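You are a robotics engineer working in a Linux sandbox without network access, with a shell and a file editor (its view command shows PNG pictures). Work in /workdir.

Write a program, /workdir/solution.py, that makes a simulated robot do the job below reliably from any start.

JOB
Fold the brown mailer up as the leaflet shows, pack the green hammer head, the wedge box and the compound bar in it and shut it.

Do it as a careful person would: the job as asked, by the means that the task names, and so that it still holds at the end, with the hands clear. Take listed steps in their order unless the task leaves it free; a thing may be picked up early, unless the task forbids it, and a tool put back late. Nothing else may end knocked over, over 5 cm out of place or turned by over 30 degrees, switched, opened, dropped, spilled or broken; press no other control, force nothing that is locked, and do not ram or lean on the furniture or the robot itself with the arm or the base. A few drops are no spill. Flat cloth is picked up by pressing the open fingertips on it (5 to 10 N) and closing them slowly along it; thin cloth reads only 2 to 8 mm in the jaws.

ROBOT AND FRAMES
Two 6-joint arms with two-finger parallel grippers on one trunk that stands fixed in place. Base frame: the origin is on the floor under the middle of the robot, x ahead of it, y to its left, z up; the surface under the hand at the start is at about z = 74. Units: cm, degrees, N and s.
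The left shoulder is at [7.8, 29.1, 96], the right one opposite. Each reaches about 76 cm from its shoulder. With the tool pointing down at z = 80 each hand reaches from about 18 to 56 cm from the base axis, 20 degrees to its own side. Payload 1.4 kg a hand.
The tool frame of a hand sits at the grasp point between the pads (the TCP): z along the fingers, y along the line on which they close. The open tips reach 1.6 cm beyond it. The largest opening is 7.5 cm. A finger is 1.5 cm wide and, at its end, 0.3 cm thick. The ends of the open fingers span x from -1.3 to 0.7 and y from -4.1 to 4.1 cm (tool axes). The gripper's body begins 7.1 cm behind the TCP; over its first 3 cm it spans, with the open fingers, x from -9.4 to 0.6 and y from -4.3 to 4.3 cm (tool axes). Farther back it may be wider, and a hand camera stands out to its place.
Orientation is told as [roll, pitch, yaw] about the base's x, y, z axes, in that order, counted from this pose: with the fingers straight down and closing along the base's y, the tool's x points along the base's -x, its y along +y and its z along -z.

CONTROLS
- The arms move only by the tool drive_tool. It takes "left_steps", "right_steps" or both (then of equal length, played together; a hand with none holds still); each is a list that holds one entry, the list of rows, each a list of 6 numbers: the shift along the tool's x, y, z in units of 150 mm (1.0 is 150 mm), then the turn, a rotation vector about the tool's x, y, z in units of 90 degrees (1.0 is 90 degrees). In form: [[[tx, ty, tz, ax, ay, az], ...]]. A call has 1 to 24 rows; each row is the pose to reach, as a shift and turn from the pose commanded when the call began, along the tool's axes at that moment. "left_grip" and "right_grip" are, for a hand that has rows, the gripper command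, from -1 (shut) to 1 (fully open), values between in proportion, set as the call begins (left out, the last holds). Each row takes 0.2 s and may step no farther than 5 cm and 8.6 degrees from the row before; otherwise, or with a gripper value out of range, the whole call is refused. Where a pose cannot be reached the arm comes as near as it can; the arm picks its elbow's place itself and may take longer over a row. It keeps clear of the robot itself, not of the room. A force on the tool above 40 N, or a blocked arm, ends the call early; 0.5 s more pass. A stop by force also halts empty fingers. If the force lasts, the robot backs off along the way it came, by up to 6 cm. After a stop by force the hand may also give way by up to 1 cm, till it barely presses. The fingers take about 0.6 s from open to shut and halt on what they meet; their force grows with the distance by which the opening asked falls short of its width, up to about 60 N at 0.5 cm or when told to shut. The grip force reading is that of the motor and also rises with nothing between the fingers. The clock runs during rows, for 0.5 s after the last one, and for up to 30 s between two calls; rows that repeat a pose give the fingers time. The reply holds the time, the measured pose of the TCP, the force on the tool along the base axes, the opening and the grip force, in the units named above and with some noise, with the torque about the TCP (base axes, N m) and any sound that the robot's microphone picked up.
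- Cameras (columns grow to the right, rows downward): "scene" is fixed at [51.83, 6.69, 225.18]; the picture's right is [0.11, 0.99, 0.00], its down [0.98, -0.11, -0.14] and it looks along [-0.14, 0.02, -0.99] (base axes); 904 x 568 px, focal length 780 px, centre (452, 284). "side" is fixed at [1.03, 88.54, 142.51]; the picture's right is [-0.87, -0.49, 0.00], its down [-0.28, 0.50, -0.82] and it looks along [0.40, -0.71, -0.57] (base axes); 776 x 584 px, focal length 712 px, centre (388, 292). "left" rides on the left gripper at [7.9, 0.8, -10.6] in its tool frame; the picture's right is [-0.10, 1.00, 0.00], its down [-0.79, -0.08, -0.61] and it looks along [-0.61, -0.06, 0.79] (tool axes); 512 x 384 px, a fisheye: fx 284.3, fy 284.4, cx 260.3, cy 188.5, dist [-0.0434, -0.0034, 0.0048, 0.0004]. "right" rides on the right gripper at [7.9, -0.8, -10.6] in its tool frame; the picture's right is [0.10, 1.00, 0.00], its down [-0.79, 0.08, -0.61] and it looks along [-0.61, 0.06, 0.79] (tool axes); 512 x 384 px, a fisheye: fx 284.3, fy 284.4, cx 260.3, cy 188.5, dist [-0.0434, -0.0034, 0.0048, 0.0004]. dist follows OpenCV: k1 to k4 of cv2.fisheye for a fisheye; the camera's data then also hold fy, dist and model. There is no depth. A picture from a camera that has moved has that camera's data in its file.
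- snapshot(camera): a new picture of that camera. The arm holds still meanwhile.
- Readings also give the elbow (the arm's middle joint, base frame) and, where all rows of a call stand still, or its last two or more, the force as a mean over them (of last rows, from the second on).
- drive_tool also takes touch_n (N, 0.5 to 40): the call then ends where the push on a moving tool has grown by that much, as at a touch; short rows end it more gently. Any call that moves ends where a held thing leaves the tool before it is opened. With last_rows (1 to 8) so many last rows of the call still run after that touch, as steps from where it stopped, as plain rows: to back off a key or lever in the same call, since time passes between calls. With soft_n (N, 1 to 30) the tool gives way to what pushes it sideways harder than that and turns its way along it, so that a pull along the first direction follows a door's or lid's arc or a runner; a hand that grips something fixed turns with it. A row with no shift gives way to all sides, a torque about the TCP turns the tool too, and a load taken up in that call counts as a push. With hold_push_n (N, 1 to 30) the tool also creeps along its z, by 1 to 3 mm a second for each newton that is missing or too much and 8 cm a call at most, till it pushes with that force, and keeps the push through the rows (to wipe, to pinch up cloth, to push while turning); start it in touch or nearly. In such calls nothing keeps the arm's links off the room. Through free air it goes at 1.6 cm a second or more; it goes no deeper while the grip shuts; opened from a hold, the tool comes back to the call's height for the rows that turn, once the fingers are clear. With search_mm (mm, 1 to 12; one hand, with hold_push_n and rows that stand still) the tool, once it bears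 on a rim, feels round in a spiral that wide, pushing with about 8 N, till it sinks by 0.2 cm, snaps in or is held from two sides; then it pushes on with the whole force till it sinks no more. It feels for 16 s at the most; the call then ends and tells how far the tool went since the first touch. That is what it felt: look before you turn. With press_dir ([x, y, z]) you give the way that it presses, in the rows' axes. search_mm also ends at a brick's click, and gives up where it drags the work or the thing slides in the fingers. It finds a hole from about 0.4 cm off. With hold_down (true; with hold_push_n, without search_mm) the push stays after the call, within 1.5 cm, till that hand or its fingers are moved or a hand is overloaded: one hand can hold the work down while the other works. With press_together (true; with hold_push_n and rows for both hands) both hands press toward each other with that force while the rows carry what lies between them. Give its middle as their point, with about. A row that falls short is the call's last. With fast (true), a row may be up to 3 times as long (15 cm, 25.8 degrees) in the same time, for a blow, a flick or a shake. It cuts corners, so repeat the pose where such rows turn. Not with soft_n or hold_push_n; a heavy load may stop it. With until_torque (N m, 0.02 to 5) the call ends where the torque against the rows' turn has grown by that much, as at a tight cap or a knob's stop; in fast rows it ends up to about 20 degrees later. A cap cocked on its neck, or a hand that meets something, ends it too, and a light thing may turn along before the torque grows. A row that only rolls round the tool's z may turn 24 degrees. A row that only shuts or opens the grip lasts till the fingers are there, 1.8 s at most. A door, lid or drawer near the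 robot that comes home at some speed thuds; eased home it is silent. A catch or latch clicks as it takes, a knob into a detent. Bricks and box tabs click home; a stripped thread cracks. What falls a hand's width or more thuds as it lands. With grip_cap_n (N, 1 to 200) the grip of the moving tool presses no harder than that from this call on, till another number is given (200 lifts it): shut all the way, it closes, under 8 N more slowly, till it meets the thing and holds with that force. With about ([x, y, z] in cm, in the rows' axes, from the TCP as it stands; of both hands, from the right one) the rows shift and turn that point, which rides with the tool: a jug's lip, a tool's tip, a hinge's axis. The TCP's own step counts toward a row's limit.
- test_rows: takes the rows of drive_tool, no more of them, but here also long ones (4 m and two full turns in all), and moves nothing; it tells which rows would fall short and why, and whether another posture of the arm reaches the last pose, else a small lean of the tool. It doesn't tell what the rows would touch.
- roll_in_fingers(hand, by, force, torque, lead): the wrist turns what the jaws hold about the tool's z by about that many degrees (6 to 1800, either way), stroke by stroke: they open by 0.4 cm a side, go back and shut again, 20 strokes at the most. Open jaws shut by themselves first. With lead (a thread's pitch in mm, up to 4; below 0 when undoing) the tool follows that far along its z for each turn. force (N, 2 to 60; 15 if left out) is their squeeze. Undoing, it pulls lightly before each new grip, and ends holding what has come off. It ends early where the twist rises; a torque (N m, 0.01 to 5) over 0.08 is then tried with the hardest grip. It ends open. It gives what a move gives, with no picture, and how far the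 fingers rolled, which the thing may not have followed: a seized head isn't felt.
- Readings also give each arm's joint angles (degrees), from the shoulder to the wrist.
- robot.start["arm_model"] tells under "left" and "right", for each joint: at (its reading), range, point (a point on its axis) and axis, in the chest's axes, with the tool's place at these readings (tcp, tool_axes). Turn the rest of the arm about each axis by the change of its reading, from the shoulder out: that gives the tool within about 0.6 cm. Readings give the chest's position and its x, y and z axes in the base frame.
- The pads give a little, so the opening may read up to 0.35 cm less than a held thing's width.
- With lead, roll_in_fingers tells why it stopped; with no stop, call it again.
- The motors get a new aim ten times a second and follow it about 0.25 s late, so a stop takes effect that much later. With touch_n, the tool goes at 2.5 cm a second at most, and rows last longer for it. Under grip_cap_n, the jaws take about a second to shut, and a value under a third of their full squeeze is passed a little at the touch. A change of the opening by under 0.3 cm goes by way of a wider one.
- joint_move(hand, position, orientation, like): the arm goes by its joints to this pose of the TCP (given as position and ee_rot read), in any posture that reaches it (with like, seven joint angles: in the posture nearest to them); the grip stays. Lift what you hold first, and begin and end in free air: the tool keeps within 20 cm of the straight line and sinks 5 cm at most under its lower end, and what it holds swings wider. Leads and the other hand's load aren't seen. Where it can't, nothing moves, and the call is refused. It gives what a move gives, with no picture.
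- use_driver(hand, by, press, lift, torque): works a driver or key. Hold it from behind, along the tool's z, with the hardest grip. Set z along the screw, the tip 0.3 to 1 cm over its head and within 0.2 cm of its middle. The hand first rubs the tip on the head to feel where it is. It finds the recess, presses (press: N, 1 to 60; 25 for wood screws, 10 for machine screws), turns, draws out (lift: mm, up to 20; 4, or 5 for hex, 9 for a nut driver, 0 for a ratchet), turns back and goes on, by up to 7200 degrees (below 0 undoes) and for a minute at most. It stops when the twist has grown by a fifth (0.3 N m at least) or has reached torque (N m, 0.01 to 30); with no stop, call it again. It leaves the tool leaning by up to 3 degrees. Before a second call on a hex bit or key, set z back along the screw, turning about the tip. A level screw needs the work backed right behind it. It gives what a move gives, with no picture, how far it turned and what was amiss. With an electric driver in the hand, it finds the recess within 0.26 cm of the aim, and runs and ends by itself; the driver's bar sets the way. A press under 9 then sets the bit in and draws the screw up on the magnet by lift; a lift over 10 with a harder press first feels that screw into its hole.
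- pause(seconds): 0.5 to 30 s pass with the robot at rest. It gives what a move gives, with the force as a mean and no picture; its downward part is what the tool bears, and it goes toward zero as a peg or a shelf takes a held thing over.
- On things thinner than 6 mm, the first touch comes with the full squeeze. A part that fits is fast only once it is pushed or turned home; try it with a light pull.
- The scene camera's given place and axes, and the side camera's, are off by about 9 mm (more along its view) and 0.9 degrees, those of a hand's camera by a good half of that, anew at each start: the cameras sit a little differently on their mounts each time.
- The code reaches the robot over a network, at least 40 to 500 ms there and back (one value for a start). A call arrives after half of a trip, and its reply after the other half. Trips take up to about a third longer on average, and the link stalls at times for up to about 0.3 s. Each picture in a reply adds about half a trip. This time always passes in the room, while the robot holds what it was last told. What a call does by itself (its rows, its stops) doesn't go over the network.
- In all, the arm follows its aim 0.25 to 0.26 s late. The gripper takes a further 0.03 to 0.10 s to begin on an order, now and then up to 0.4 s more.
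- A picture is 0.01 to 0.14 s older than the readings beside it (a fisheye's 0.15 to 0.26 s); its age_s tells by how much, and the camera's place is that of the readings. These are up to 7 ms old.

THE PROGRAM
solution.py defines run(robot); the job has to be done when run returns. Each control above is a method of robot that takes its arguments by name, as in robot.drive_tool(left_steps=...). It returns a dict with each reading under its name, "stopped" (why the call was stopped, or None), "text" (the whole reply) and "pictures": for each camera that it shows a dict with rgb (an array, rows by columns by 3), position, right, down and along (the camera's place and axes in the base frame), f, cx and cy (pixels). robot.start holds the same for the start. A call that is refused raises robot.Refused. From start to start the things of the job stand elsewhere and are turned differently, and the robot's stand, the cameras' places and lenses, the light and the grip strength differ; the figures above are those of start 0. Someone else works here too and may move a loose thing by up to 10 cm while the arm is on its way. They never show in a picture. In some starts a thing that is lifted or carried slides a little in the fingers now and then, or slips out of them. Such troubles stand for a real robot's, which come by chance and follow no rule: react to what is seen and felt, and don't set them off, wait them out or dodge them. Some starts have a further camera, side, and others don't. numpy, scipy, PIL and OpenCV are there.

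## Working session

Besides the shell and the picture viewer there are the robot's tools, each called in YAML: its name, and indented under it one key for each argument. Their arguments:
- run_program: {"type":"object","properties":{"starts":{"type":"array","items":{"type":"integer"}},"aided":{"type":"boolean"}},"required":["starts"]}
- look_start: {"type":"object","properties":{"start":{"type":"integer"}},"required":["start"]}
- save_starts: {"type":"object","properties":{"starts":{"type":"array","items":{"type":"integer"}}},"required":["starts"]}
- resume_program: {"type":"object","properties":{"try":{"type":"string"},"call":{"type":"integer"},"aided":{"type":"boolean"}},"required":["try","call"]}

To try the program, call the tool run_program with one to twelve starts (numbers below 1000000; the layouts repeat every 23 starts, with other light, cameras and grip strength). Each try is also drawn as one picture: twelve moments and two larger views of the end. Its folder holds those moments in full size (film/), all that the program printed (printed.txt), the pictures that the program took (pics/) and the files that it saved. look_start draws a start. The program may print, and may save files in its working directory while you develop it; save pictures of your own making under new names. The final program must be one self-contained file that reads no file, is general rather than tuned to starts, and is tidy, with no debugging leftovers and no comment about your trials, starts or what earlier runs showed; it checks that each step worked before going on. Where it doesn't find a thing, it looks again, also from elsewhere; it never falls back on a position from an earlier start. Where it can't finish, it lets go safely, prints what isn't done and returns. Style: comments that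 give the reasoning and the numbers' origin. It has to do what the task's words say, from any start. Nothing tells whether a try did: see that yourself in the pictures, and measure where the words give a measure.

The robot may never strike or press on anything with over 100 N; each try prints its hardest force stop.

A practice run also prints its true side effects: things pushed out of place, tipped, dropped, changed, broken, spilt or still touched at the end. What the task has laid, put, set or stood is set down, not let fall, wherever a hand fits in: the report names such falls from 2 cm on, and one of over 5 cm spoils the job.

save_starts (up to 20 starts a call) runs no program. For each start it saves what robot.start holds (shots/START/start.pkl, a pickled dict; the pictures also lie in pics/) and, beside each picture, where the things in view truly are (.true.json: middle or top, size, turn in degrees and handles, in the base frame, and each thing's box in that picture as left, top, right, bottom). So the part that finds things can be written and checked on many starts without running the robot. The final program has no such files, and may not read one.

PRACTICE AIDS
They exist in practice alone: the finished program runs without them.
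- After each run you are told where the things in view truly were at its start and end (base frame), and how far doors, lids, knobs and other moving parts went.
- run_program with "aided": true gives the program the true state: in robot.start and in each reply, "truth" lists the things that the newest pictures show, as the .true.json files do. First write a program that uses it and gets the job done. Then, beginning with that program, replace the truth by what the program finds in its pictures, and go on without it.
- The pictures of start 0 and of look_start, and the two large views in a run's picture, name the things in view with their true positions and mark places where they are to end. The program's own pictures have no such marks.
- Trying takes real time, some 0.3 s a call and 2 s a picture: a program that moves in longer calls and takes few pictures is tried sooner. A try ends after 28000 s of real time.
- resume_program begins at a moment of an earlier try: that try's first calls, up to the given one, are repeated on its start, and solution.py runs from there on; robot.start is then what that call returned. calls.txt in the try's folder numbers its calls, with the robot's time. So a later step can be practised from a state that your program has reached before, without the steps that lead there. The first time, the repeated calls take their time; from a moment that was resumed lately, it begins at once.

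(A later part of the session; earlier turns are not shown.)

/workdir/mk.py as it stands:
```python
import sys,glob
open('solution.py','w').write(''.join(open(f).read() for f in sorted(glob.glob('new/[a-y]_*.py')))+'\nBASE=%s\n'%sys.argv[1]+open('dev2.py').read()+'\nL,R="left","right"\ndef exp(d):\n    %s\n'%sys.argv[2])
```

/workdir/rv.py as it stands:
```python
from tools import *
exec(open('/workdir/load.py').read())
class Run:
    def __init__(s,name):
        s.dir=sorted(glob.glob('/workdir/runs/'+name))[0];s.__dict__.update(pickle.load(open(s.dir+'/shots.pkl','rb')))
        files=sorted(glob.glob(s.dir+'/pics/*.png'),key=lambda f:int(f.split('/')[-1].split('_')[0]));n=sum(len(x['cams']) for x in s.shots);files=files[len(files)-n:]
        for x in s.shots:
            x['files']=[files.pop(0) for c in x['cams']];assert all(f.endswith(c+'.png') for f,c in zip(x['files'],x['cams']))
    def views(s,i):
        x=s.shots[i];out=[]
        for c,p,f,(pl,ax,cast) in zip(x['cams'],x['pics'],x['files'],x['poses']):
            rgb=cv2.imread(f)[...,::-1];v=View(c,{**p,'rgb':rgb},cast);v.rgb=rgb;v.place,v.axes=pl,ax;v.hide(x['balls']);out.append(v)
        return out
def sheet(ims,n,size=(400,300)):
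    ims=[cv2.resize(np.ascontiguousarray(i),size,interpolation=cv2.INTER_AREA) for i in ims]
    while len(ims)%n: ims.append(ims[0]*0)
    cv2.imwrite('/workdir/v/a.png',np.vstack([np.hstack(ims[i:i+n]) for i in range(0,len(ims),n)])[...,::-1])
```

```bash
cd /workdir && wc -l new/*.py dev2.py mk.py rv.py dry2.py && cat new/a_kin.py new/b_body.py new/c_arm.py
```

```text
  127 new/a_kin.py
   49 new/b_body.py
  149 new/c_arm.py
   85 new/d_card.py
  189 new/e_view.py
  138 new/f_eyes.py
  195 new/g_layout.py
  527 new/h_fold.py
   60 dev2.py
    2 mk.py
   17 rv.py
   31 dry2.py
 1569 total
from collections import namedtuple
from contextlib import suppress
from functools import cached_property
from itertools import product

import cv2
import numpy as np
from numpy.linalg import norm
from scipy import ndimage
from scipy.spatial.distance import cdist
from scipy.spatial.transform import Rotation

U, V, UP = np.eye(3)
ZERO = np.zeros(3)
RAD = np.pi / 180
TABLE = 74.0
OTHER = {"left": "right", "right": "left"}
DOWN = np.diag([-1.0, 1.0, -1.0])
SIGN = {"left": 1.0, "right": -1.0}
FOOT = {hand: np.array([6, 30 * s, 91.9]) for hand, s in SIGN.items()}
Q_LOW = np.array([-148.0, -88, 2, -88, 2, -118])
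Q_HIGH = np.array([173.0, 118, 175, 88, 178, 118])
Q_HOME = np.array([0.0, 0, 90, 0, 90, 0])


def vec(*parts):
    return np.array(parts, float)


def unit(v):
    return v / norm(v)


def sin(degrees):
    return np.sin(degrees * RAD)


def cos(degrees):
    return np.cos(degrees * RAD)


def wrap(degrees):
    return (degrees + 180) % 360 - 180


def heading(v):
    return np.degrees(np.arctan2(v[1], v[0]))


def spin(rotation):
    return cv2.Rodrigues(np.asarray(rotation, float) * RAD)[0]


def turn(axis, degrees):
    return spin(np.multiply(axis, degrees))


def rotvec(R):
    return Rotation.from_matrix(R).as_rotvec(degrees=True)


def from_rpy(rpy):
    return Rotation.from_euler("xyz", rpy, degrees=True).as_matrix() @ DOWN


def to_rpy(R):
    return Rotation.from_matrix(R @ DOWN).as_euler("xyz", degrees=True)


def stages(first, last, step):
    return np.linspace(first, last, int(abs(last - first) / step + 0.99) + 1)[1:]


def blend(x, table):
    values = np.array(list(table.values()), float)
    return np.apply_along_axis(lambda column: np.interp(x, list(table), column), 0, values)


def grip(side=0, front=0, camera=-90, swing=0):
    return turn(UP, -swing) @ turn(U, front) @ turn(V, side) @ turn(UP, camera - 180) @ DOWN


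def mirrored(hand, axes, yaw=-90):
    return turn(UP, yaw) * [-SIGN[hand], 1, 1] @ axes * [1, -SIGN[hand], 1]


def chain(hand, q):
    s = SIGN[hand]
    y = 30 * s
    points = np.array([[6, y, 91.9], [8, y, 96], [8, y, 122.4], [32.5, y, 128.4], [39.9, y, 128.4], [43.43, y, 128.4]])
    axes = np.array([[0, 0, -s], [0, 1, 0], [0, 1, 0], [0, 1, 0], [0, 0, s], [-s, 0, 0]])
    R, t = np.eye(3), np.zeros(3)
    P, A = [], []
    for p, a, d in zip(points, axes, np.asarray(q) - Q_HOME):
        P.append(R @ p + t)
        A.append(R @ a)
        r = turn(a, d)
        t = t + R @ (p - r @ p)
        R = R @ r
    return R @ [56.53, y, 124.0] + t, R @ np.array([[0, 0, 1.0], [0, 1, 0], [-1, 0, 0]]), np.array(P), np.array(A)


def joints_for(hand, p, R):
    s = SIGN[hand]
    w = p - R @ [4.4, 0, 16.63] - [6, 30 * s, 96]
    az = np.degrees(np.arctan2(w[1], w[0]))
    M = turn([0, 0, 1], -az) @ R
    z = M[:, 2]
    swing = np.degrees(np.arcsin(np.clip(z[1], -1, 1)))
    pitch = np.degrees(np.arctan2(-z[2], z[0]))
    N = turn([0, 0, 1], -swing) @ turn([0, 1, 0], -pitch) @ M
    roll = np.degrees(np.arctan2(N[2, 1], N[1, 1]))
    r = np.hypot(w[0], w[1]) - 2 - 7.4 * np.cos(np.radians(pitch))
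    h = w[2] + 7.4 * np.sin(np.radians(pitch))
    a, b, d = 26.4, np.hypot(24.5, 6), np.hypot(r, h)
    if d >= a + b or d < 2:
        return None
    q2 = 90 - np.degrees(np.arctan2(h, r) + np.arccos((a * a + d * d - b * b) / (2 * a * d)))
    q3 = 180 - np.degrees(np.arccos((a * a + b * b - d * d) / (2 * a * b)) - np.arctan2(6, 24.5))
    return np.array([-s * az, q2, q3, pitch - q2 - q3 + 90, 90 + s * swing, -s * roll])


def margin(hand, p, R):
    q = joints_for(hand, p, R)
    if q is None:
        return -99.0
    return min((q - Q_LOW).min(), (Q_HIGH - q).min(), q[2] - 20)


def beads(first, last, radius):
    count = int(norm(np.subtract(last, first)) / max(radius, 0.8)) + 2
    return [(*centre, radius) for centre in np.linspace(first, last, count)]


FINGER = np.array([(-0.1, 0.1, 1.1, 0.5), *beads((0, 0.2, 0.3), (0, 0.4, -2), 0.6), *beads((-0.9, 0.1, 0.4), (-8.6, 0.3, -6), 0.6),
                   *beads((-0.5, 0.7, -3), (-0.5, 1.3, -6), 1.1), *beads((-1.9, 0.3, -2), (-6.5, 0.6, -6), 1.0),
                   *beads((-2.2, 0.7, -4), (-3.6, 1, -6), 1.2)])
PALM = np.array([*beads((-0.8, 3, -8.5), (-8, 3, -8.5), 1.6), *beads((-0.8, 0, -8.5), (-8, 0, -8.5), 1.6),
                 *beads((-0.8, -3, -8.5), (-8, -3, -8.5), 1.6), *beads((-4.5, 0, -12), (-4.5, 0, -15), 3.1),
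                 *beads((9, 1, -12), (9, -1, -12), 1.7), *beads((0, 0, -12), (8, 0, -12), 0.7)])
LINKS = [np.array(link) for link in (
    beads((2, 0, -1), (0, 0, 2), 2.9),
    beads((5.2, 0, 4.3), (7.6, 0, 7.3), 3.6) + beads((2.1, 0, 3.9), (7.4, 0, 3.5), 2.4) + beads((0.4, -1.8, 0.5), (0.4, 1.8, 0.5), 3.6),
    beads((5, 0, 3.4), (25.2, 0, 0.3), 4.1),
    beads((0, 0, 0), (26, 0, 0), 5.2))]


def carried(balls, p, R):
    return np.c_[p + balls[:, :3] @ R.T, balls[:, 3]]


def hand_balls(p, R, width):
    finger = FINGER + (0, width / 2, 0, 0)
    return carried(np.vstack([finger, finger * (1, -1, 1, 1), PALM]), p, R)


def arm_balls(hand, q, width):
    p, R, P, A = chain(hand, q)
    wrist = np.stack([R[:, 2], np.cross(A[4], R[:, 2]) * SIGN[hand], A[4] * SIGN[hand]], 1)
    balls = [hand_balls(p, R, width), carried(LINKS[0], P[4], wrist)]
    for link, k in zip(LINKS[1:], (3, 2, 1)):
        along = unit(P[k + 1] - P[k])
        balls.append(carried(link, P[k], np.stack([along, A[3], np.cross(along, A[3])], 1)))
    return np.vstack(balls)


def gap(balls, others):
    return (cdist(balls[:, :3], others[:, :3]) - balls[:, 3:] - others[:, 3]).min()


def trunk_gap(balls):
    upper, fore = len(LINKS[3]), len(LINKS[2])
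    x, y, z, r = balls[:-upper - fore].T
    plate = np.hypot(np.maximum(x - 16, 0), np.maximum(z - 89.2, 0))
    foot = np.sqrt((x - 5) ** 2 + (abs(y) - 30) ** 2 + np.maximum(abs(z - 90) - 6, 0) ** 2) - 6
    return min((np.minimum(plate, foot) - r).min(), gap(balls[:2 * len(FINGER) + len(PALM)], balls[-upper:]) + 2)


TIP = {"left": np.array([-0.1, 0, 1.45]), "right": np.array([-0.1, 0, 1.58])}
STIFFNESS = np.array([72, 72, 72, 13, 12, 10]) * RAD
SAG = np.array([0, 0.04, 0.04, 0.3, 0.3, 0])


def posture(hand, tip, R, width):
    return arm_balls(hand, joints_for(hand, tip - R @ TIP[hand], R), width)


def leeway(hand, tip, R):
    spare = margin(hand, tip - R @ TIP[hand], R) / 4
    return spare if spare < 0 else min(spare, trunk_gap(posture(hand, tip, R, 4)))


def sag(hand, q):
    p, R, P, A = chain(hand, q)
    masses = [(1.4, (P[1] + P[2]) / 2), (1.0, (P[2] + P[3]) / 2), (0.45, 0.2 * P[3] + 0.8 * P[4] + 5 * SIGN[hand] * A[4]),
              (0.4, P[5]), (0.7, p + R @ [-4.2, 0, -9.5])]
    torque = np.zeros(6)
    for k, (m, c) in enumerate(masses, 2):
        r = c - P[:k]
        torque[:k] += 0.0981 * m * (r[:, 0] * A[:k, 1] - r[:, 1] * A[:k, 0])
    return SAG * torque


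class Trouble(Exception):
    pass


def require(condition, otherwise):
    if not condition:
        raise Trouble(otherwise)


class Arm:
    def __init__(self, hand):
        self.hand = hand
        self.fix = np.zeros(11)
        self.foot = FOOT[hand]

    def real(self, p, R):
        q = joints_for(self.hand, p, R)
        p, R, _, _ = chain(self.hand, q + self.fix[:6] + sag(self.hand, q))
        B = spin([*self.fix[9:], 0])
        return self.foot + self.fix[6:9] + B @ (p - self.foot), B @ R

    def read(self, p, R, push=None):
        B = spin([*self.fix[9:], 0]).T
        q = joints_for(self.hand, self.foot + B @ (p - self.foot - self.fix[6:9]), B @ R)
        if q is None:
            raise Trouble(f"the {self.hand} hand does not reach {p.round(1)}")
        q = q - self.fix[:6] - sag(self.hand, q)
        if push is not None:
            p, R, P, A = chain(self.hand, q)
            q = q + (np.cross(A, p + R @ TIP[self.hand] - P) @ push[:3] + A @ push[3:]) / 100 / STIFFNESS
        if (q < Q_LOW).any() or (q > Q_HIGH).any():
            raise Trouble(f"the {self.hand} arm's joints do not go to {q.round(0)}")
        return chain(self.hand, q)[:2]


Way = namedtuple("Way", "place axes wrench step", defaults=(np.zeros(6), 2.5))


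class Rig:
    def __init__(self, robot):
        self.robot = robot
        self.last = robot.start
        self.arm = {h: Arm(h) for h in SIGN}
        self.order, self.aim, self.clicks = {}, {}, 0
        for h in SIGN:
            self.forget(h)

    def forget(self, h):
        self.order[h] = self.reading(h)
        self.aim[h] = Way(*self.tip(h))

    def reading(self, h):
        return np.array(self.last[h + "_position"]), from_rpy(self.last[h + "_ee_rot"])

    def opening(self, h):
        return self.last[h + "_gripper_width"]

    def tip(self, h):
        p, R = self.arm[h].real(*self.reading(h))
        return p + R @ TIP[h], R

    def load(self, h):
        q = joints_for(h, *self.reading(h))
        p, R, P, A = chain(h, q)
        J = np.cross(A, p + R @ TIP[h] - P) / 100
        torque = (joints_for(h, *self.order[h]) - q) * STIFFNESS - A @ self.aim[h].wrench[3:] / 100
        return np.linalg.lstsq(J / STIFFNESS[:, None] ** 0.5, torque / STIFFNESS ** 0.5, rcond=None)[0]

    def balls(self, h):
        return posture(h, *self.tip(h), self.opening(h))

    def call(self, hands, control, **arguments):
        try:
            self.last = control(**arguments)
        except self.robot.Refused as refusal:
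            raise Trouble(str(refusal)) from None
        self.clicks += self.last["text"].count("click")
        if self.last["stopped"] or "out of reach" in self.last["text"]:
            for h in hands:
                self.forget(h)
            raise Trouble(self.last["stopped"] or "a pose was out of reach")

    def jump(self, h, way):
        p, R = self.arm[h].read(way.place - way.axes @ TIP[h], way.axes)
        self.call([h], self.robot.joint_move, hand=h, position=p.tolist(), orientation=to_rpy(R).tolist())
        self.order[h] = p, R
        self.aim[h] = Way(way.place, way.axes)

    def between(self, h, a, b, t):
        R = spin(rotvec(b.axes @ a.axes.T) * t) @ a.axes
        return self.arm[h].read(a.place + t * (b.place - a.place) - R @ TIP[h], R, a.wrench + t * (b.wrench - a.wrench))

    def move(self, paths, width=None, rest=0, **options):
        paths = {h: [self.aim[h], *path] for h, path in paths.items()}
        poses = {h: [] for h in paths}
        for k in range(1, max(map(len, paths.values()))):
            legs = {h: (path[min(k - 1, len(path) - 1)], path[min(k, len(path) - 1)]) for h, path in paths.items()}
            n = max(1, *(int(norm(b.place - a.place) / b.step + 0.95) for a, b in legs.values()),
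                    *(int(norm((b.wrench - a.wrench)[:3]) / 6 + 0.95) for a, b in legs.values()))
            while True:
                rows = {h: [self.between(h, a, b, i / n) for i in range(1, n + 1)] for h, (a, b) in legs.items()}
                size = max(max(norm(q - p) / 4.8, norm(rotvec(R.T @ S)) / 8.4) for h in rows
                           for (p, R), (q, S) in zip([[self.order[h], *poses[h]][-1], *rows[h]], rows[h]))
                if size <= 1:
                    break
                n = int(n * size) + 1
            for h in rows:
                poses[h] += rows[h]
        for h in poses:
            poses[h] += [poses[h][-1] if poses[h] else self.order[h]] * rest
        for first in range(0, max(map(len, poses.values())), 24):
            call = dict(options)
            for h in poses:
                p0, R0 = self.order[h]
                part = poses[h][first:first + 24]
                call[h + "_steps"] = [[np.r_[R0.T @ (p - p0) / 15, rotvec(R0.T @ R) / 90].tolist() for p, R in part]]
                if width is not None:
                    call[h + "_grip"] = width / 3.75 - 1
            self.call(poses, self.robot.drive_tool, **call)
            for h in poses:
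                self.order[h] = poses[h][:first + 24][-1]
        self.aim.update({h: path[-1] for h, path in paths.items()})
```

```bash
cd /workdir && cat new/d_card.py new/h_fold.py
```

```text
CARD = 0.28
Panel = namedtuple("Panel", "parent hinge axis outline")


def cut_blank():
    def wide(*corners):
        return [*corners, *[(-u, v) for u, v in corners[::-1]]]

    def tall(*corners):
        return [*[(u, -v) for u, v in corners], *corners[::-1]]

    def add(name, parent, hinge, axis, outline, mirror=(1, 1)):
        outline = (np.array(outline, float) * mirror)[::mirror[0] * mirror[1]]
        panels[name] = Panel(parent, vec(*hinge, 0) * (*mirror, 1), axis * mirror[0], outline)

    panels = {}
    add("floor", None, (0, 0), U, wide((10.32, -6.15), (10.32, 6.15)))
    add("front", "floor", (0, -6.15), -U, wide((0.5, -11.85), (1.1, -12.85), (10, -12.85), (10, -6.15)))
    add("back", "floor", (0, 6.15), U, wide((10, 6.15), (10, 12.88)))
    add("lid", "back", (0, 12.88), U, wide((9.2, 12.88), (9.2, 24.86)))
    add("flap", "lid", (0, 24.86), U, wide((8.75, 24.86), (8.7, 29.2), (8.1, 30.45), (6.8, 31)))
    ear = [(10, 6.5), (15.4, 6.55), (15.75, 6.9), (15.75, 11), (13.4, 12.45), (10, 12.6)]
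    for side, s in (("right", 1), ("left", -1)):
        add(side + " front ear", "front", (10, 0), -V, ear, (s, -1))
        add(side + " back ear", "back", (10, 0), -V, ear, (s, 1))
        add(side + " wall", "floor", (10.32, 0), -V, tall((10.32, 6.3), (17.02, 6.3)), (s, 1))
        add(side + " rim", side + " wall", (17.02, 0), -V, tall((17.02, 5.87), (17.7, 5.87)), (s, 1))
        add(side + " liner", side + " rim", (17.7, 0), -V,
            tall((17.7, 5.87), (24.25, 5.6), (24.25, 4.45), (24.6, 4.3), (24.6, 2.2), (24.25, 2.05)), (s, 1))
        add(side + " wing", "lid", (9.2, 0), -V,
            [(9.2, 13.15), (10.3, 13.4), (11.45, 13.9), (13.17, 15.45), (15, 18.3), (15, 22.2), (9.2, 24.15)], (s, 1))
    return panels


def stake_edges():
    rows = []
    for k, panel in enumerate(PANELS.values()):
        for a, b in zip(panel.outline, np.roll(panel.outline, -1, 0)):
            (du, dv), count = unit(b - a), int(norm(b - a) / 0.7)
            rows += [(k, *(a + (b - a) * (i + 0.5) / count), 0, dv, -du, 0) for i in range(count)]
    rows = np.array(rows)
    return rows[:, 0].astype(int), rows[:, 1:4], rows[:, 4:]


def draw_blank():
    sheet = np.full((700, 700), 255, np.uint8)
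    for k, panel in enumerate(PANELS.values()):
        cv2.fillPoly(sheet, [np.int32((panel.outline * 10 + 350) * 16)], k, shift=4)
    return sheet


PANELS = cut_blank()
NAMES = list(PANELS)
EDGE_PANEL, EDGE_POINT, EDGE_OUT = stake_edges()
SHEET = draw_blank()
FLAT = dict.fromkeys(["x", "y", "z", "roll", "pitch", "yaw", *NAMES[1:]], 0.0)


def panel_at(u, v):
    return SHEET[np.clip(v * 10 + 350.5, 0, 699).astype(int), np.clip(u * 10 + 350.5, 0, 699).astype(int)]


def frames(box):
    R = {"floor": turn(U, box["roll"]) @ turn(V, box["pitch"]) @ turn(UP, box["yaw"])}
    t = {"floor": vec(box["x"], box["y"], box["z"] + TABLE + CARD / 2)}
    for name in NAMES[1:]:
        parent, hinge, axis, _ = PANELS[name]
        R[name] = R[parent] @ turn(axis, box[name])
        t[name] = t[parent] + (R[parent] - R[name]) @ hinge
    return np.array(list(R.values())), np.array(list(t.values()))


def posed(box, panel=EDGE_PANEL, points=EDGE_POINT):
    R, t = frames(box)
    return t[panel] + np.einsum("nij,nj->ni", R[panel], points)


def first_hit(R, t, eye, rays):
    start, way = np.einsum("kji,kj->ki", R, eye - t)[:, None], rays @ R
    far = -start[..., 2] / (way[..., 2] + 1e-9)
    u, v = (start[..., k] + far * way[..., k] for k in (0, 1))
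    far[(panel_at(u, v) != np.arange(len(R))[:, None]) | (far < 0)] = np.inf
    return far.argmin(0), far.min(0)


def locked(side):
    return {side + " wall": 90, side + " rim": 82, side + " liner": 98, side + " front ear": 90, side + " back ear": 90}


class Folder(Arranger):
    held = None

    def frame(self, h):
        return turn(UP, self.box["yaw"]) * [-SIGN[h], 1, 1]

    def way(self, h, place, axes, force=ZERO, step=2.5, finger=0):
        B = self.frame(h)
        arm, force = B @ axes[:, 1] * finger, B @ force
        return Way(self.centre + B @ place - arm, B @ axes * [1, -SIGN[h], 1], np.r_[force, np.cross(arm, force)], step)

    def go(self, h, *ways, **options):
        self.move({h: [self.way(h, *w) for w in ways]}, **options)

    def fly(self, h, *way):
        self.jump(h, self.way(h, *way))

    def lag(self, h):
        return self.frame(h).T @ (self.aim[h].place - self.tip(h)[0])

    def insist(self, h, most, within=0.2, tries=3):
        for _ in range(tries):
            if norm(self.lag(h)) < within:
                break
            force = self.load(h)
            force *= min(1, most / norm(force))
            self.move({h: [self.aim[h]._replace(wrench=np.r_[force, self.aim[h].wrench[3:]])]})
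        return norm(self.lag(h))

    def trace(self, h, *ways, most=5, **options):
        extra = ZERO
        for way in ways:
            way = self.way(h, *way)
            self.move({h: [way._replace(wrench=way.wrench + np.r_[extra, ZERO])]}, **options)
            self.follow()
            extra = 0.3 * extra + 0.7 * (self.load(h) - way.wrench[:3])
            extra *= min(1, most / norm(extra))
        return norm(self.lag(h))

    def attach(self, h):
        p, R = self.tip(h)
        self.held = h, turn(UP, -self.box["yaw"]) @ (self.centre - p), self.box["yaw"] - heading(R[:, 1])

    def follow(self):
        if self.held:
            h, offset, twist = self.held
            p, R = self.tip(h)
            yaw = wrap(heading(R[:, 1]) + twist)
            self.box.update(zip(POSE, [*(p + turn(UP, yaw) @ offset)[:2], yaw]))

    def hold(self, h, u, v, axes, force=18, height=0.3):
        p = vec(u, v, height)
        self.go(h, (p + 1.5 * UP, axes), (p + 0.8 * UP, axes), width=0)
        p = p + self.lag(h) * [1, 1, 0]
        self.go(h, (p, axes, ZERO, 0.4), (p, axes, -2 * UP), (p, axes, -force * UP))

    def lift(self, h, by=8):
        p, R = self.aim[h][:2]
        self.move({h: [Way(p, R), Way(p + by * UP, R)]})

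    def nip(self, h, crease, out, depth, camera, to=33, pitch=0, squeeze=10, strokes=1, press=18):
        axis = np.cross(out, UP)
        upright = grip(camera=camera)
        upright = turn(upright[:, 1], pitch) @ upright
        inner = -np.sign(upright[:, 1] @ out)
        root = vec(*crease, 0.28) - 0.4 * out

        def at(angle, force=0, share=1.05, z=0, step=2.5):
            R = turn(axis, angle - 2.2) @ upright
            finger = inner * width * (share - 0.5)
            return root + shift + z * UP - inner * R[:, 1] * width * (1 - share), R, -force * UP, step, finger

        width, shift = min(7.5, depth + 0.9), ZERO
        self.fly(h, *at(0, z=6))
        for _ in range(strokes):
            self.go(h, at(0, z=1.5), at(0, z=0.8), width=width, grip_cap_n=200)
            shift = self.lag(h) * [1, 1, 0]
            self.go(h, at(0, step=0.4), at(0, press, 0.77))
            self.go(h, *[at(0, press, s) for s in (0.8, 0.82, 0.85, 0.9)], width=depth - 1.3, grip_cap_n=10)
            width = self.opening(h)
            self.go(h, *[at(a, press) for a in (1, 2, 3, 5, 8, 12)])
            angle = 12
            if self.opening(h) > depth - 0.8:
                angle = to
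                self.go(h, *[at(a, press) for a in stages(12, to, 3)], width=depth - 1.3, grip_cap_n=squeeze)
            self.note("nip", h)
            width = min(7.5, depth + 0.9)
            self.go(h, at(angle, press), at(angle / 2 + 4, press * 0.7, 1), at(8, 6, 1), at(8), at(4, z=1.5), width=width, grip_cap_n=200)
        self.lift(h, 4)

    def pinch(self, angle, u=5, force=0, moment=0, r=2.5, h="right"):
        way = self.way(h, (u, -6.15 - r * cos(angle), 0.14 + r * sin(angle)), grip(28, 90 - angle, 0), -force * UP)
        return way._replace(wrench=way.wrench + np.r_[ZERO, self.frame("right") @ (-moment * U)])

    def take_front(self, h, angle, u=5, force=12):
        self.jump(h, self.pinch(82, u + 2, r=12, h=h))
        self.move({h: [self.pinch(angle, u + 1, r=8.5, h=h)]}, width=7, rest=1)
        self.move({h: [self.pinch(angle, u, h=h)]})
        self.go(h, width=0, rest=1)
        self.move({h: [self.pinch(87, u, force, 6, h=h)]})

    def leave_front(self, h, u=5):
        self.follow()
        self.held = None
        self.move({h: [self.pinch(85, u, h=h)]})
        self.move({h: [self.pinch(85, u, h=h)] * 2 + [self.pinch(85, u + 2, r=12, h=h)]}, width=4.5)

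    def front_wall(self):
        h, u = "right", 4
        R = grip(28, 22, 0)

        def at(angle, force, push, bite=1.7):
            edge = vec(u, -6.15 - 6.7 * cos(angle), 6.7 * sin(angle))
            return edge + bite * vec(0, sin(22), -cos(22)), R, force * vec(0, cos(push), sin(push)), 1, 3

        self.nip(h, (4, -6.15), -V, 6.7, 0, squeeze=15, strokes=2)
        self.see(front=10)
        self.go(h, ((u, -14, 5), R, ZERO, 2.5, 3), width=6)
        holder = grip(35, 0, 0)
        self.fly("left", (4, 1.5, 6), holder)
        self.hold("left", 4, 1.5, holder, 20)
        self.go(h, ((u, -14, 1.2), R, ZERO, 2, 3), ((u, -14, 0.2), R, ZERO, 0.4, 3), ((u, -13.7, 0.1), R, -1.5 * UP, 1, 3), ((u, -12.1, 0.1), R, vec(0, 3, -1.5), 0.6, 3))
        self.note("down", h)
        brace = self.aim["left"]._replace(wrench=self.aim["left"].wrench + np.r_[self.frame(h) @ (-4 * V), ZERO])
        self.move({h: [self.way(h, *at(*x)) for x in ((15, 6, 5), (20, 8, 22), (25, 8, 35), (32, 8, 35), (40, 8, 33), (50, 7.5, 28), (64, 7, 18))], "left": [brace]})
        self.note("hooked", h)
        self.go(h, at(78, 8, 12), at(88, 8, 0), at(95, 8, -8))
        self.insist(h, 12, 0.8, 1)
        self.note("up", h)
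        self.go(h, at(80, 4, 10), at(60, 1, 20), at(35, 0, 0, 1))
        self.lift("left", 9)
        self.park("left")
        self.lift(h, 5)
        self.park(h)
        self.see(front=48)
        h = "left"
        self.take_front(h, 68, force=2)
        self.move({h: [self.pinch(a, 5, 4, 30, h=h) for a in stages(90, 131, 7)]})
        self.note("over", h)
        self.move({h: [self.pinch(110, 5, 3, 15, h=h), self.pinch(85, h=h)]})

    def carry(self, h, pose):
        self.box.update(zip(POSE, pose))
        self.move({h: [self.pinch(85, h=h)]})

    def tilt(self, h, angle=4.5):
        way, B = self.pinch(85, h=h), self.frame(h)
        R, pivot = B @ turn(V, angle) @ B.T, self.centre + B @ (24.5 * U)
        self.move({h: [way, Way(pivot + R @ (way.place - pivot), R @ way.axes)]})

    def behind(self, angle, r=20.2, share=1, out=0):
        R = grip(*blend(angle, {10: (58, 0, -90, 5), 50: (58, 0, -90, -5), 90: (58, 0, -85, -18), 112: (38, -25, -45, -8), 130: (15, -22, -28, 0), 155: (10, -8, -25, 0)}))
        along, normal = vec(0, cos(angle), sin(angle)), vec(0, -sin(angle), cos(angle))
        gap = np.interp(angle, [0, 15, 90, 150], [-0.5, 1.2, 0.5, 0.2])
        place = vec(np.interp(angle, [20, 80, 120], [6.5, 5.5, 4]) + out, 6.15, 0.14) + r * along - gap * normal
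        return place, R, share * np.interp(angle, [133, 160], [38, 66]) / r * normal, 1.8

    def back_wall(self):
        at = self.behind
        place, R = at(0)[:2]
        self.fly("right", place + (8, 0, 8), R)
        self.tilt("left", 6)
        self.go("right", (place + (6, 0, 1.2), R), (place + (5, 0, 0), R, ZERO, 0.6), (place, R, ZERO, 1), width=0)
        self.note("under", "right")
        self.leave_front("left")
        self.see(front=68, back=3)
        steep = grip(12, 12, 0)
        self.fly("left", (1, -0.5, 12), steep)
        self.go("left", width=0, rest=1)
        self.hold("left", 1, 0.5, steep)
        self.go("right", at(8, share=0.5), *[at(a) for a in stages(8, 82, 10)])
        self.note("up", "right")
        self.go("right", at(70, share=0.6), at(58, share=0.3), at(46, share=0))
        self.see(back=45)

    def crease_back(self, to=160):
        at = self.behind
        flat = grip(34, 5, -150)
        self.lift("left", 9)
        self.fly("left", (16, -0.5, 10), flat)
        self.hold("left", 15, -0.5, flat, 20)
        self.go("right", at(58, share=0.3), at(70, share=0.6), at(85), at(100), at(112, 17), at(120, 13))
        self.trace("right", at(122, 10), at(118, 8, 0.8), at(114, 6.5, 0.7), at(112, 5.3, 0.6), at(112, 5.3, 0.6))
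        self.note("slid", "right")
        self.trace("right", *[at(a, 5.3) for a in stages(112, to, 10)], at(to, 5.3))
        self.note("over", "right")
        self.go("right", at(145, 5.3, 0.6), at(128, 5.3, 0.5), at(112, 5.3, 0.3), at(100, 5.5, 0.1), at(80, 6, 0), at(80, 6, 0, 14))
        self.park("right")
        self.lift("left", 9)
        self.park("left")
        self.see(back=79)

    def ear(self, h, end, to=147):
        def at(angle, force=2):
            along, normal = vec(cos(angle), -end * sin(angle), 0), vec(-sin(angle), -end * cos(angle), 0)
            leans = {-40: (38, -4, -90), 0: (42, -12, -90), 35: (42, -3, -115), 70: (30, 16, -148), 130: (26, 26, -163)} if end > 0 else {-10: (25, 18, -150), 55: (33, 18, -148), 125: (35, 4, -157)}
            z = blend(angle, {-15: 1.3, 50: 1.9, 147: 1.6}) if end > 0 else 2.8
            return vec(10, 6.15 * end, z) + 4.3 * along - 0.55 * normal, grip(*blend(angle, leans)), force * normal, 1.5

        first = at(-50 if end > 0 else -35, 0)
        self.fly(h, first[0] + (9, -2, 6), first[1])
        self.go(h, (first[0] + (6, 0, 2), first[1]), first, at(-35, 0), at(-15, 0), width=0)
        self.note("ear0", h)
        self.trace(h, *[at(a) for a in stages(0, to, 15)], at(to), most=4)
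        self.note("ear", h)
        self.go(h, at(125, 1), at(100, 0), ((15, 0, 6), at(55)[1]), ((20, 0, 9), at(55)[1]))
        self.follow()
        self.note("eared", h)

    def on_side(self, wall, roll=0, width=6.8, share=1):
        def along(angle):
            return vec(cos(angle), 0, sin(angle))

        total = wall + roll
        top = min(90, max(roll / 2, 1.5 * roll - 60))
        gap, r = blend(total, {0: (0, 3.7), 20: (0.45, 3.7), 90: (0.45, 4.6), 180: (0.2, 4.9), 270: (0.2, 5.4)})
        place = vec(10.32, -1, 0.14) + 6.7 * along(wall) + 0.68 * along(wall + top) + r * along(total) - gap * along(total + 90)
        side, pitch, force, push = blend(total, {0: (58, 8, 2.5, 90), 25: (58, 16, 2.5, 115), 50: (51, 25, 2.5, 140), 90: (40, 25, 2.5, 180), 105: (37, 25, 5, 200),
                                                 145: (28, 25, 5, 244), 180: (20, 25, 5, 262), 225: (8, 25, 6, 275), 250: (0, 25, 6, 270), 270: (0, 25, 0, 270)})
        return place, grip(side) @ turn(V, -pitch), share * force * along(push), 1.3, width / 2

    def raise_side(self, h):
        at, holder = self.on_side, OTHER[h]
        R = at(0)[1]
        self.fly(h, (27, -1, 7), R)
        anchor = self.pinch(87, 5, 12, 6, h=holder)
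        self.tilt(holder)
        self.go(h, ((27, -1, 2.2), R), ((26, -1, 1.1), R, ZERO, 0.5), ((22.5, -1, 1.1), R, ZERO, 1), width=0)
        self.note("under", h)
        self.move({holder: [anchor._replace(wrench=np.zeros(6)), anchor]})
        self.follow()
        self.go(h, *[at(a, width=0) for a in stages(0, 45, 9)])
        self.go(h, *[at(a) for a in stages(50, 90, 10)], width=6.8)
        self.note("up", h)
        self.trace(h, *[at(90, a) for a in stages(0, 55, 14)])
        self.note("half", h)

    def lock_side(self, h):
        at = self.on_side
        self.go(h, *[at(90, a) for a in stages(55, 95, 10)])
        self.note("level", h)
        self.trace(h, *[at(90, a, 5.8) for a in stages(95, 128, 11)], width=5.8)
        self.trace(h, at(90, 143, 4.2), at(90, 150, 4.2), width=4.2)
        self.note("down", h)
        self.go(h, at(90, 160, 2.8), at(90, 170, 1.8), at(90, 180, 1), width=0, grip_cap_n=200, rest=3)
        self.note("shut", h)
        self.seat(h)

    def seat(self, h):
        R = self.on_side(90, 180)[1]
        self.go(h, ((10, -1, 1.4), R), ((10, -1, 1.3), R, -10 * UP), ((10, -1, 1), R, -20 * UP), width=0, grip_cap_n=10)
        self.note("pressed", h)
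        self.go(h, ((10, -1, 1.4), R))
        self.go(h, ((10, -1, 1.4), R), ((10, -1, 1.5), R), ((10, -1, 10), R), width=6, grip_cap_n=200)

    def behind_lid(self, angle, force=0, out=0, step=2.5):
        return vec(7.5 + out, 6.65 + 11 * cos(angle), 11 * sin(angle)), grip(58), -force * V, step

    def prop(self, h):
        at, clear = self.behind_lid, ((22, 0, 14), grip(45))
        self.fly(h, *clear)
        self.go(h, at(64, out=12), at(62), at(72), at(90, 1, step=0.7), width=0)
        self.note("propped", h)
        self.go(h, at(76, step=0.7), at(70, out=12), clear)

    def ears(self, h):
        self.take_front(OTHER[h], 70)
        self.see(front=87)
        self.attach(OTHER[h])
        self.ear(h, 1)
        self.ear(h, -1)

    def sides(self):
        self.ears("left")
        self.park("left")
        self.leave_front("right")
        self.park("right")
        self.see(**{"left front ear": 80, "left back ear": 80, "front": 70})
        self.ears("right")
        self.park("right")
        self.carry("left", (40, 1, -90))
        self.see(**{"right front ear": 80, "right back ear": 80})
        self.attach("left")
        self.sides2()

    def sides2(self):
        self.raise_side("right")
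        self.move({"left": [self.pinch(90, 5, 2, 10, h="left")]})
        self.note("eased", "left")
        self.held = None
        self.move({"left": [self.pinch(88, h="left")] * 2 + [self.pinch(88, 7, r=12, h="left")]}, width=4.5)
        self.note("let go", "right")
        self.prop("left")
        self.take_front("left", 80, force=4)
        self.move({"left": [self.pinch(90, 5, 4, 10, h="left")]})
        self.note("front", "left")
        self.lock_side("right")
        self.park("right")
        self.leave_front("left")
        self.park("left")
        self.see(**locked("right"))
        self.take_front("right", 85)
        self.see(front=87)
        self.attach("right")
        self.raise_side("left")
        self.lock_side("left")
        self.park("left")
        self.see(**locked("left"))

    def on_lid(self, lid, u, s, out=0):
        return vec(u, 6.15, 6.85) + turn(U, lid) @ (0, out, s)

    def lean(self):
        return self.box["lid"] + 1.55 * (self.box["back"] - 90)

    def swing_wing(self, h, to=105):
        def at(angle, moment=0, out=0):
            R = grip(42, 0, 0, angle)
            way = self.way(h, self.on_lid(0, 9.2, 7.6) + turn(UP, -angle) @ (3.4 * U) - out * R[:, 2], R)
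            return way._replace(wrench=np.r_[ZERO, SIGN[h] * moment * UP])

        self.jump(h, at(0, out=7))
        self.move({h: [at(0, out=6), at(0)]}, width=7.5, grip_cap_n=200)
        self.go(h, width=0, rest=2)
        self.move({h: [at(a, 22) for a in stages(0, to, 8)]})
        self.note("swung", h)
        self.move({h: [at(to - 20, 12), at(58)]})
        self.move({h: [at(58)] * 2 + [at(58, out=7)]}, width=5)
        self.note("let", h)

    def squeeze_wing(self, h):
        R = grip(66, 0, 0, 8)
        rest = self.box["lid"] + 2 * (self.box["back"] - 90)

        def at(angle, width=6.8, share=1):
            force, lean = blend(angle, {50: (0, 0), 75: (2, 1), 100: (4.5, -1), 130: (4.5, -3)})
            along, normal = vec(cos(angle), -sin(angle), 0), vec(-sin(angle), -cos(angle), 0)
            push = force * share * vec(normal[0], min(normal[1], 0), 0)
            return self.on_lid(rest + lean, 9.2, 6.8) + 4.4 * along - 0.3 * normal + width / 2 * turn(UP, -8) @ V, R, push, 1.5

        self.fly(h, at(50)[0] + (6, 0, 1), R)
        self.go(h, at(50), at(70), width=6.8, grip_cap_n=200)
        self.trace(h, at(85), at(100), most=3)
        self.note("w100", h)
        self.trace(h, at(113, 6), at(125, 6), width=6, most=3)
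        self.trace(h, at(130, 4), width=4, most=3)
        self.note("w125", h)
        self.go(h, (self.on_lid(rest - 2, 6.4, 6.8, -0.6), R, -2 * U, 1), width=1.3, rest=2)
        self.note("w165", h)
        place = at(100, 6.5)[0]
        self.go(h, at(130, 5, 0), (place, R), (place + (8, 0, 2), R), width=6.5)
        self.note("winged", h)

    def wing(self, h):
        self.swing_wing(h)
        self.see(**{h + " wing": 55})
        self.squeeze_wing(h)

    def bend_flap(self, h, to=70):
        def at(angle, moment=0, out=0):
            R = grip(55, angle, 0)
            way = self.way(h, self.on_lid(-3 - angle / 14, 4, 12) + turn(U, angle) @ (3 * UP) - out * R[:, 2], R)
            return way._replace(wrench=np.r_[self.frame(h) @ (moment / 10 * V), self.frame("right") @ (moment * U)])

        self.jump(h, at(0, out=9))
        self.move({h: [at(0, out=8), at(0)]}, width=7.5)
        self.go(h, width=0, rest=2)
        self.move({h: [at(a, 32) for a in stages(0, to, 8)]})
        self.note("flap", h)
        self.move({h: [at(to - 20, 16), at(to / 2)]})
        self.move({h: [at(to / 2)] * 2 + [at(to / 2, out=9)]}, width=5)
        self.note("flapped", h)

    def shut(self):
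        h, lid0, flap0 = "right", self.lean(), self.box["flap"]

        def at(lid, flap, width=7.2):
            r = np.interp(flap, [70, 105], [4.7, 4.2])
            R, moment = turn(U, lid + flap), min(21.5, 0.52 * (flap - flap0))
            excess = moment * (r + 12 * cos(flap)) / r - np.interp(lid, [lid0, 22, 45], [0, 32, 42])
            reach = r * sin(flap) - 0.45 * cos(flap) + 0.35
            lean = max(0, lid - np.degrees(np.arccos(min(1, reach / width))))
            if flap < 100:
                force = R @ vec(0, -moment / r, -excess / (12 * sin(flap)))
            else:
                force = -moment / r * R @ V + excess / 8 * turn(U, lid) @ V
            axes = grip(np.interp(lid + flap, [50, 130], [50, 25]), lean, 0)
            return self.on_lid(lid, 0, 12) + R @ (0, 0.45, r), axes, force, 1.2, -width / 2 * np.sign(axes[1, 1])

        def backstop(force=0, out=0):
            return vec(3 + 4 * out, 7 + min(out, 1.5), 5 + out), grip(58, 0, -90, -4), -force * V

        def press(lid, lean, force, s=7):
            axes = grip(20, lean, 0)
            return self.on_lid(lid, 0, s, 0.3), axes, -force * UP, 0.5, 3.75 * np.sign(axes[1, 1])

        self.fly("left", (22, 0, 14), grip(45))
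        self.go("left", backstop(out=4), backstop(out=1), width=0)
        place, *rest = at(lid0, flap0)
        self.fly(h, place + (2, -1, 3.5), *rest)
        self.go(h, width=7.2, rest=2)
        self.go(h, at(lid0, flap0), at(lid0 / 2 + 8, flap0 + 4), at(15, flap0 + 12))
        self.trace(h, at(21, flap0 + 24), at(22, flap0 / 2 + 58), at(22, 92), most=3)
        self.note("s1", h)
        self.go(h, at(23, 102, 5.4), width=5.4)
        self.note("s1", h)
        self.go("left", backstop(1))
        self.trace(h, at(30, 107, 5.4), at(38, 108, 5.4), most=3)
        self.note("s2", h)
        self.go("left", backstop(2.5))
        self.trace(h, at(44, 108, 6), at(51, 108, 6), at(56, 108, 6), width=6, most=3)
        self.note("s2", h)
        self.trace(h, at(62, 108, 6), at(68, 108, 6), most=3)
        self.note("s3", h)
        self.move({h: [self.way(h, *press(71, 24, 7))], "left": [self.way("left", *backstop())]}, right_grip=1)
        self.note("s4", h)
        self.go(h, press(76, 10, 9), press(83, 0, 10), press(90, 0, 11), rest=2)
        self.note("s5", h)
        self.lift(h, 5)
        self.go("left", backstop(out=4))
        self.park(*SIGN)
        self.see(lid=90, flap=90)

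    def pack(self, name):
        grasp, R = self.pick(name, [25]), grip(0, 25)
        h = grasp.hand
        u = -SIGN[h] * THINGS[name].slot
        spot = self.centre + self.frame(h) @ (21, -1.5, 0)
        beside = Grasp(h, spot, wrap(self.box["yaw"] + 90 - bearing(h, spot)), 25, 0)
        self.move({h: [clasp(Grasp(h, *(a + (b - a) * t for a, b in zip(grasp[1:], beside[1:]))), 3.3) for t in np.linspace(0, 1, 7)]})
        self.go(h, ((17, -1.5, 9), R), ((u, -1.5, 9), R), ((u, 0, 7.5), R), ((u, 0.2, 2.5), R))
        self.note("over", h)
        self.put(h, name, self.way(h, (u, 0.2, 0.6), R))
        self.go(h, ((u, -4, 11), R), ((22, -4, 13), R))
        self.park(h)
        self.things[name] = self.centre + self.frame(h) @ (u, 0.2, 0), self.box["yaw"] + 90
        self.see()

    def retreat(self):
        self.held = None
        for h in SIGN:
            p, R = self.tip(h)
            for away in (6 * UP - 8 * R[:, 2], -5 * R[:, 2], 4 * UP)[:3 * (p[2] < 93)]:
                with suppress(Trouble):
                    self.move({h: [Way(p, R)]})
                    self.move({h: [Way(p, R), Way(p, R), Way(p + away, R)]}, width=min(7.5, self.opening(h) + 2.5), grip_cap_n=200)
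                    break
        self.park(*SIGN)

    def clear(self, name):
        for _ in range(4):
            try:
                return self.set_aside(name)
            except Trouble as trouble:
                print("TROUBLE", trouble)
                self.retreat()
                self.seek(name)

    def stow(self, name):
        for _ in range(4):
            try:
                self.set_aside(name)
                return self.pack(name)
            except Trouble as trouble:
                print("TROUBLE", trouble)
                self.retreat()
                self.see()
                self.seek(name)
                if norm(self.things[name][0] - self.centre) < 10:
                    return

    def job(self):
        self.calibrate(LEANS)
        self.survey()
        for name in THINGS:
            self.clear(name)
        self.find_blank()
        self.lay_out(vec(max(38, self.edge + 16), -3, -98))
        self.calibrate(LEANS[1::2])
        self.fold()

    def fold(self):
        self.front_wall()
        self.carry("left", (37, -3, -110))
        self.see(front=85)
        self.back_wall()
        self.crease_back(158)
        self.take_front("left", 66, force=0)
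        self.carry("left", (40, -1, -90))
        self.leave_front("left")
        self.park("left")
        self.see(front=68)
        self.sides()
        self.leave_front("right")
        self.park("right")
        self.see()
        for name in THINGS:
            self.stow(name)
        self.finish()

    def finish(self):
        self.take_front("right", 86)
        self.carry("right", (38, 0, -90))
        self.move({"right": [self.pinch(87, 5, 14)]})
        self.see()
        self.prop("left")
        self.wing("left")
        self.park("left")
        self.leave_front("right")
        self.park("right")
        self.see(**{"left wing": 91})
        self.take_front("left", 86)
        self.move({"left": [self.pinch(87, 5, 14, h="left")]})
        self.wing("right")
        self.bend_flap("right")
        self.park("right")
        self.leave_front("left")
        self.park("left")
        self.see(**{"right wing": 91, "flap": 38})
        require(min(self.box["left wing"], self.box["right wing"]) > 85, "a wing stands out")
        self.shut()
```

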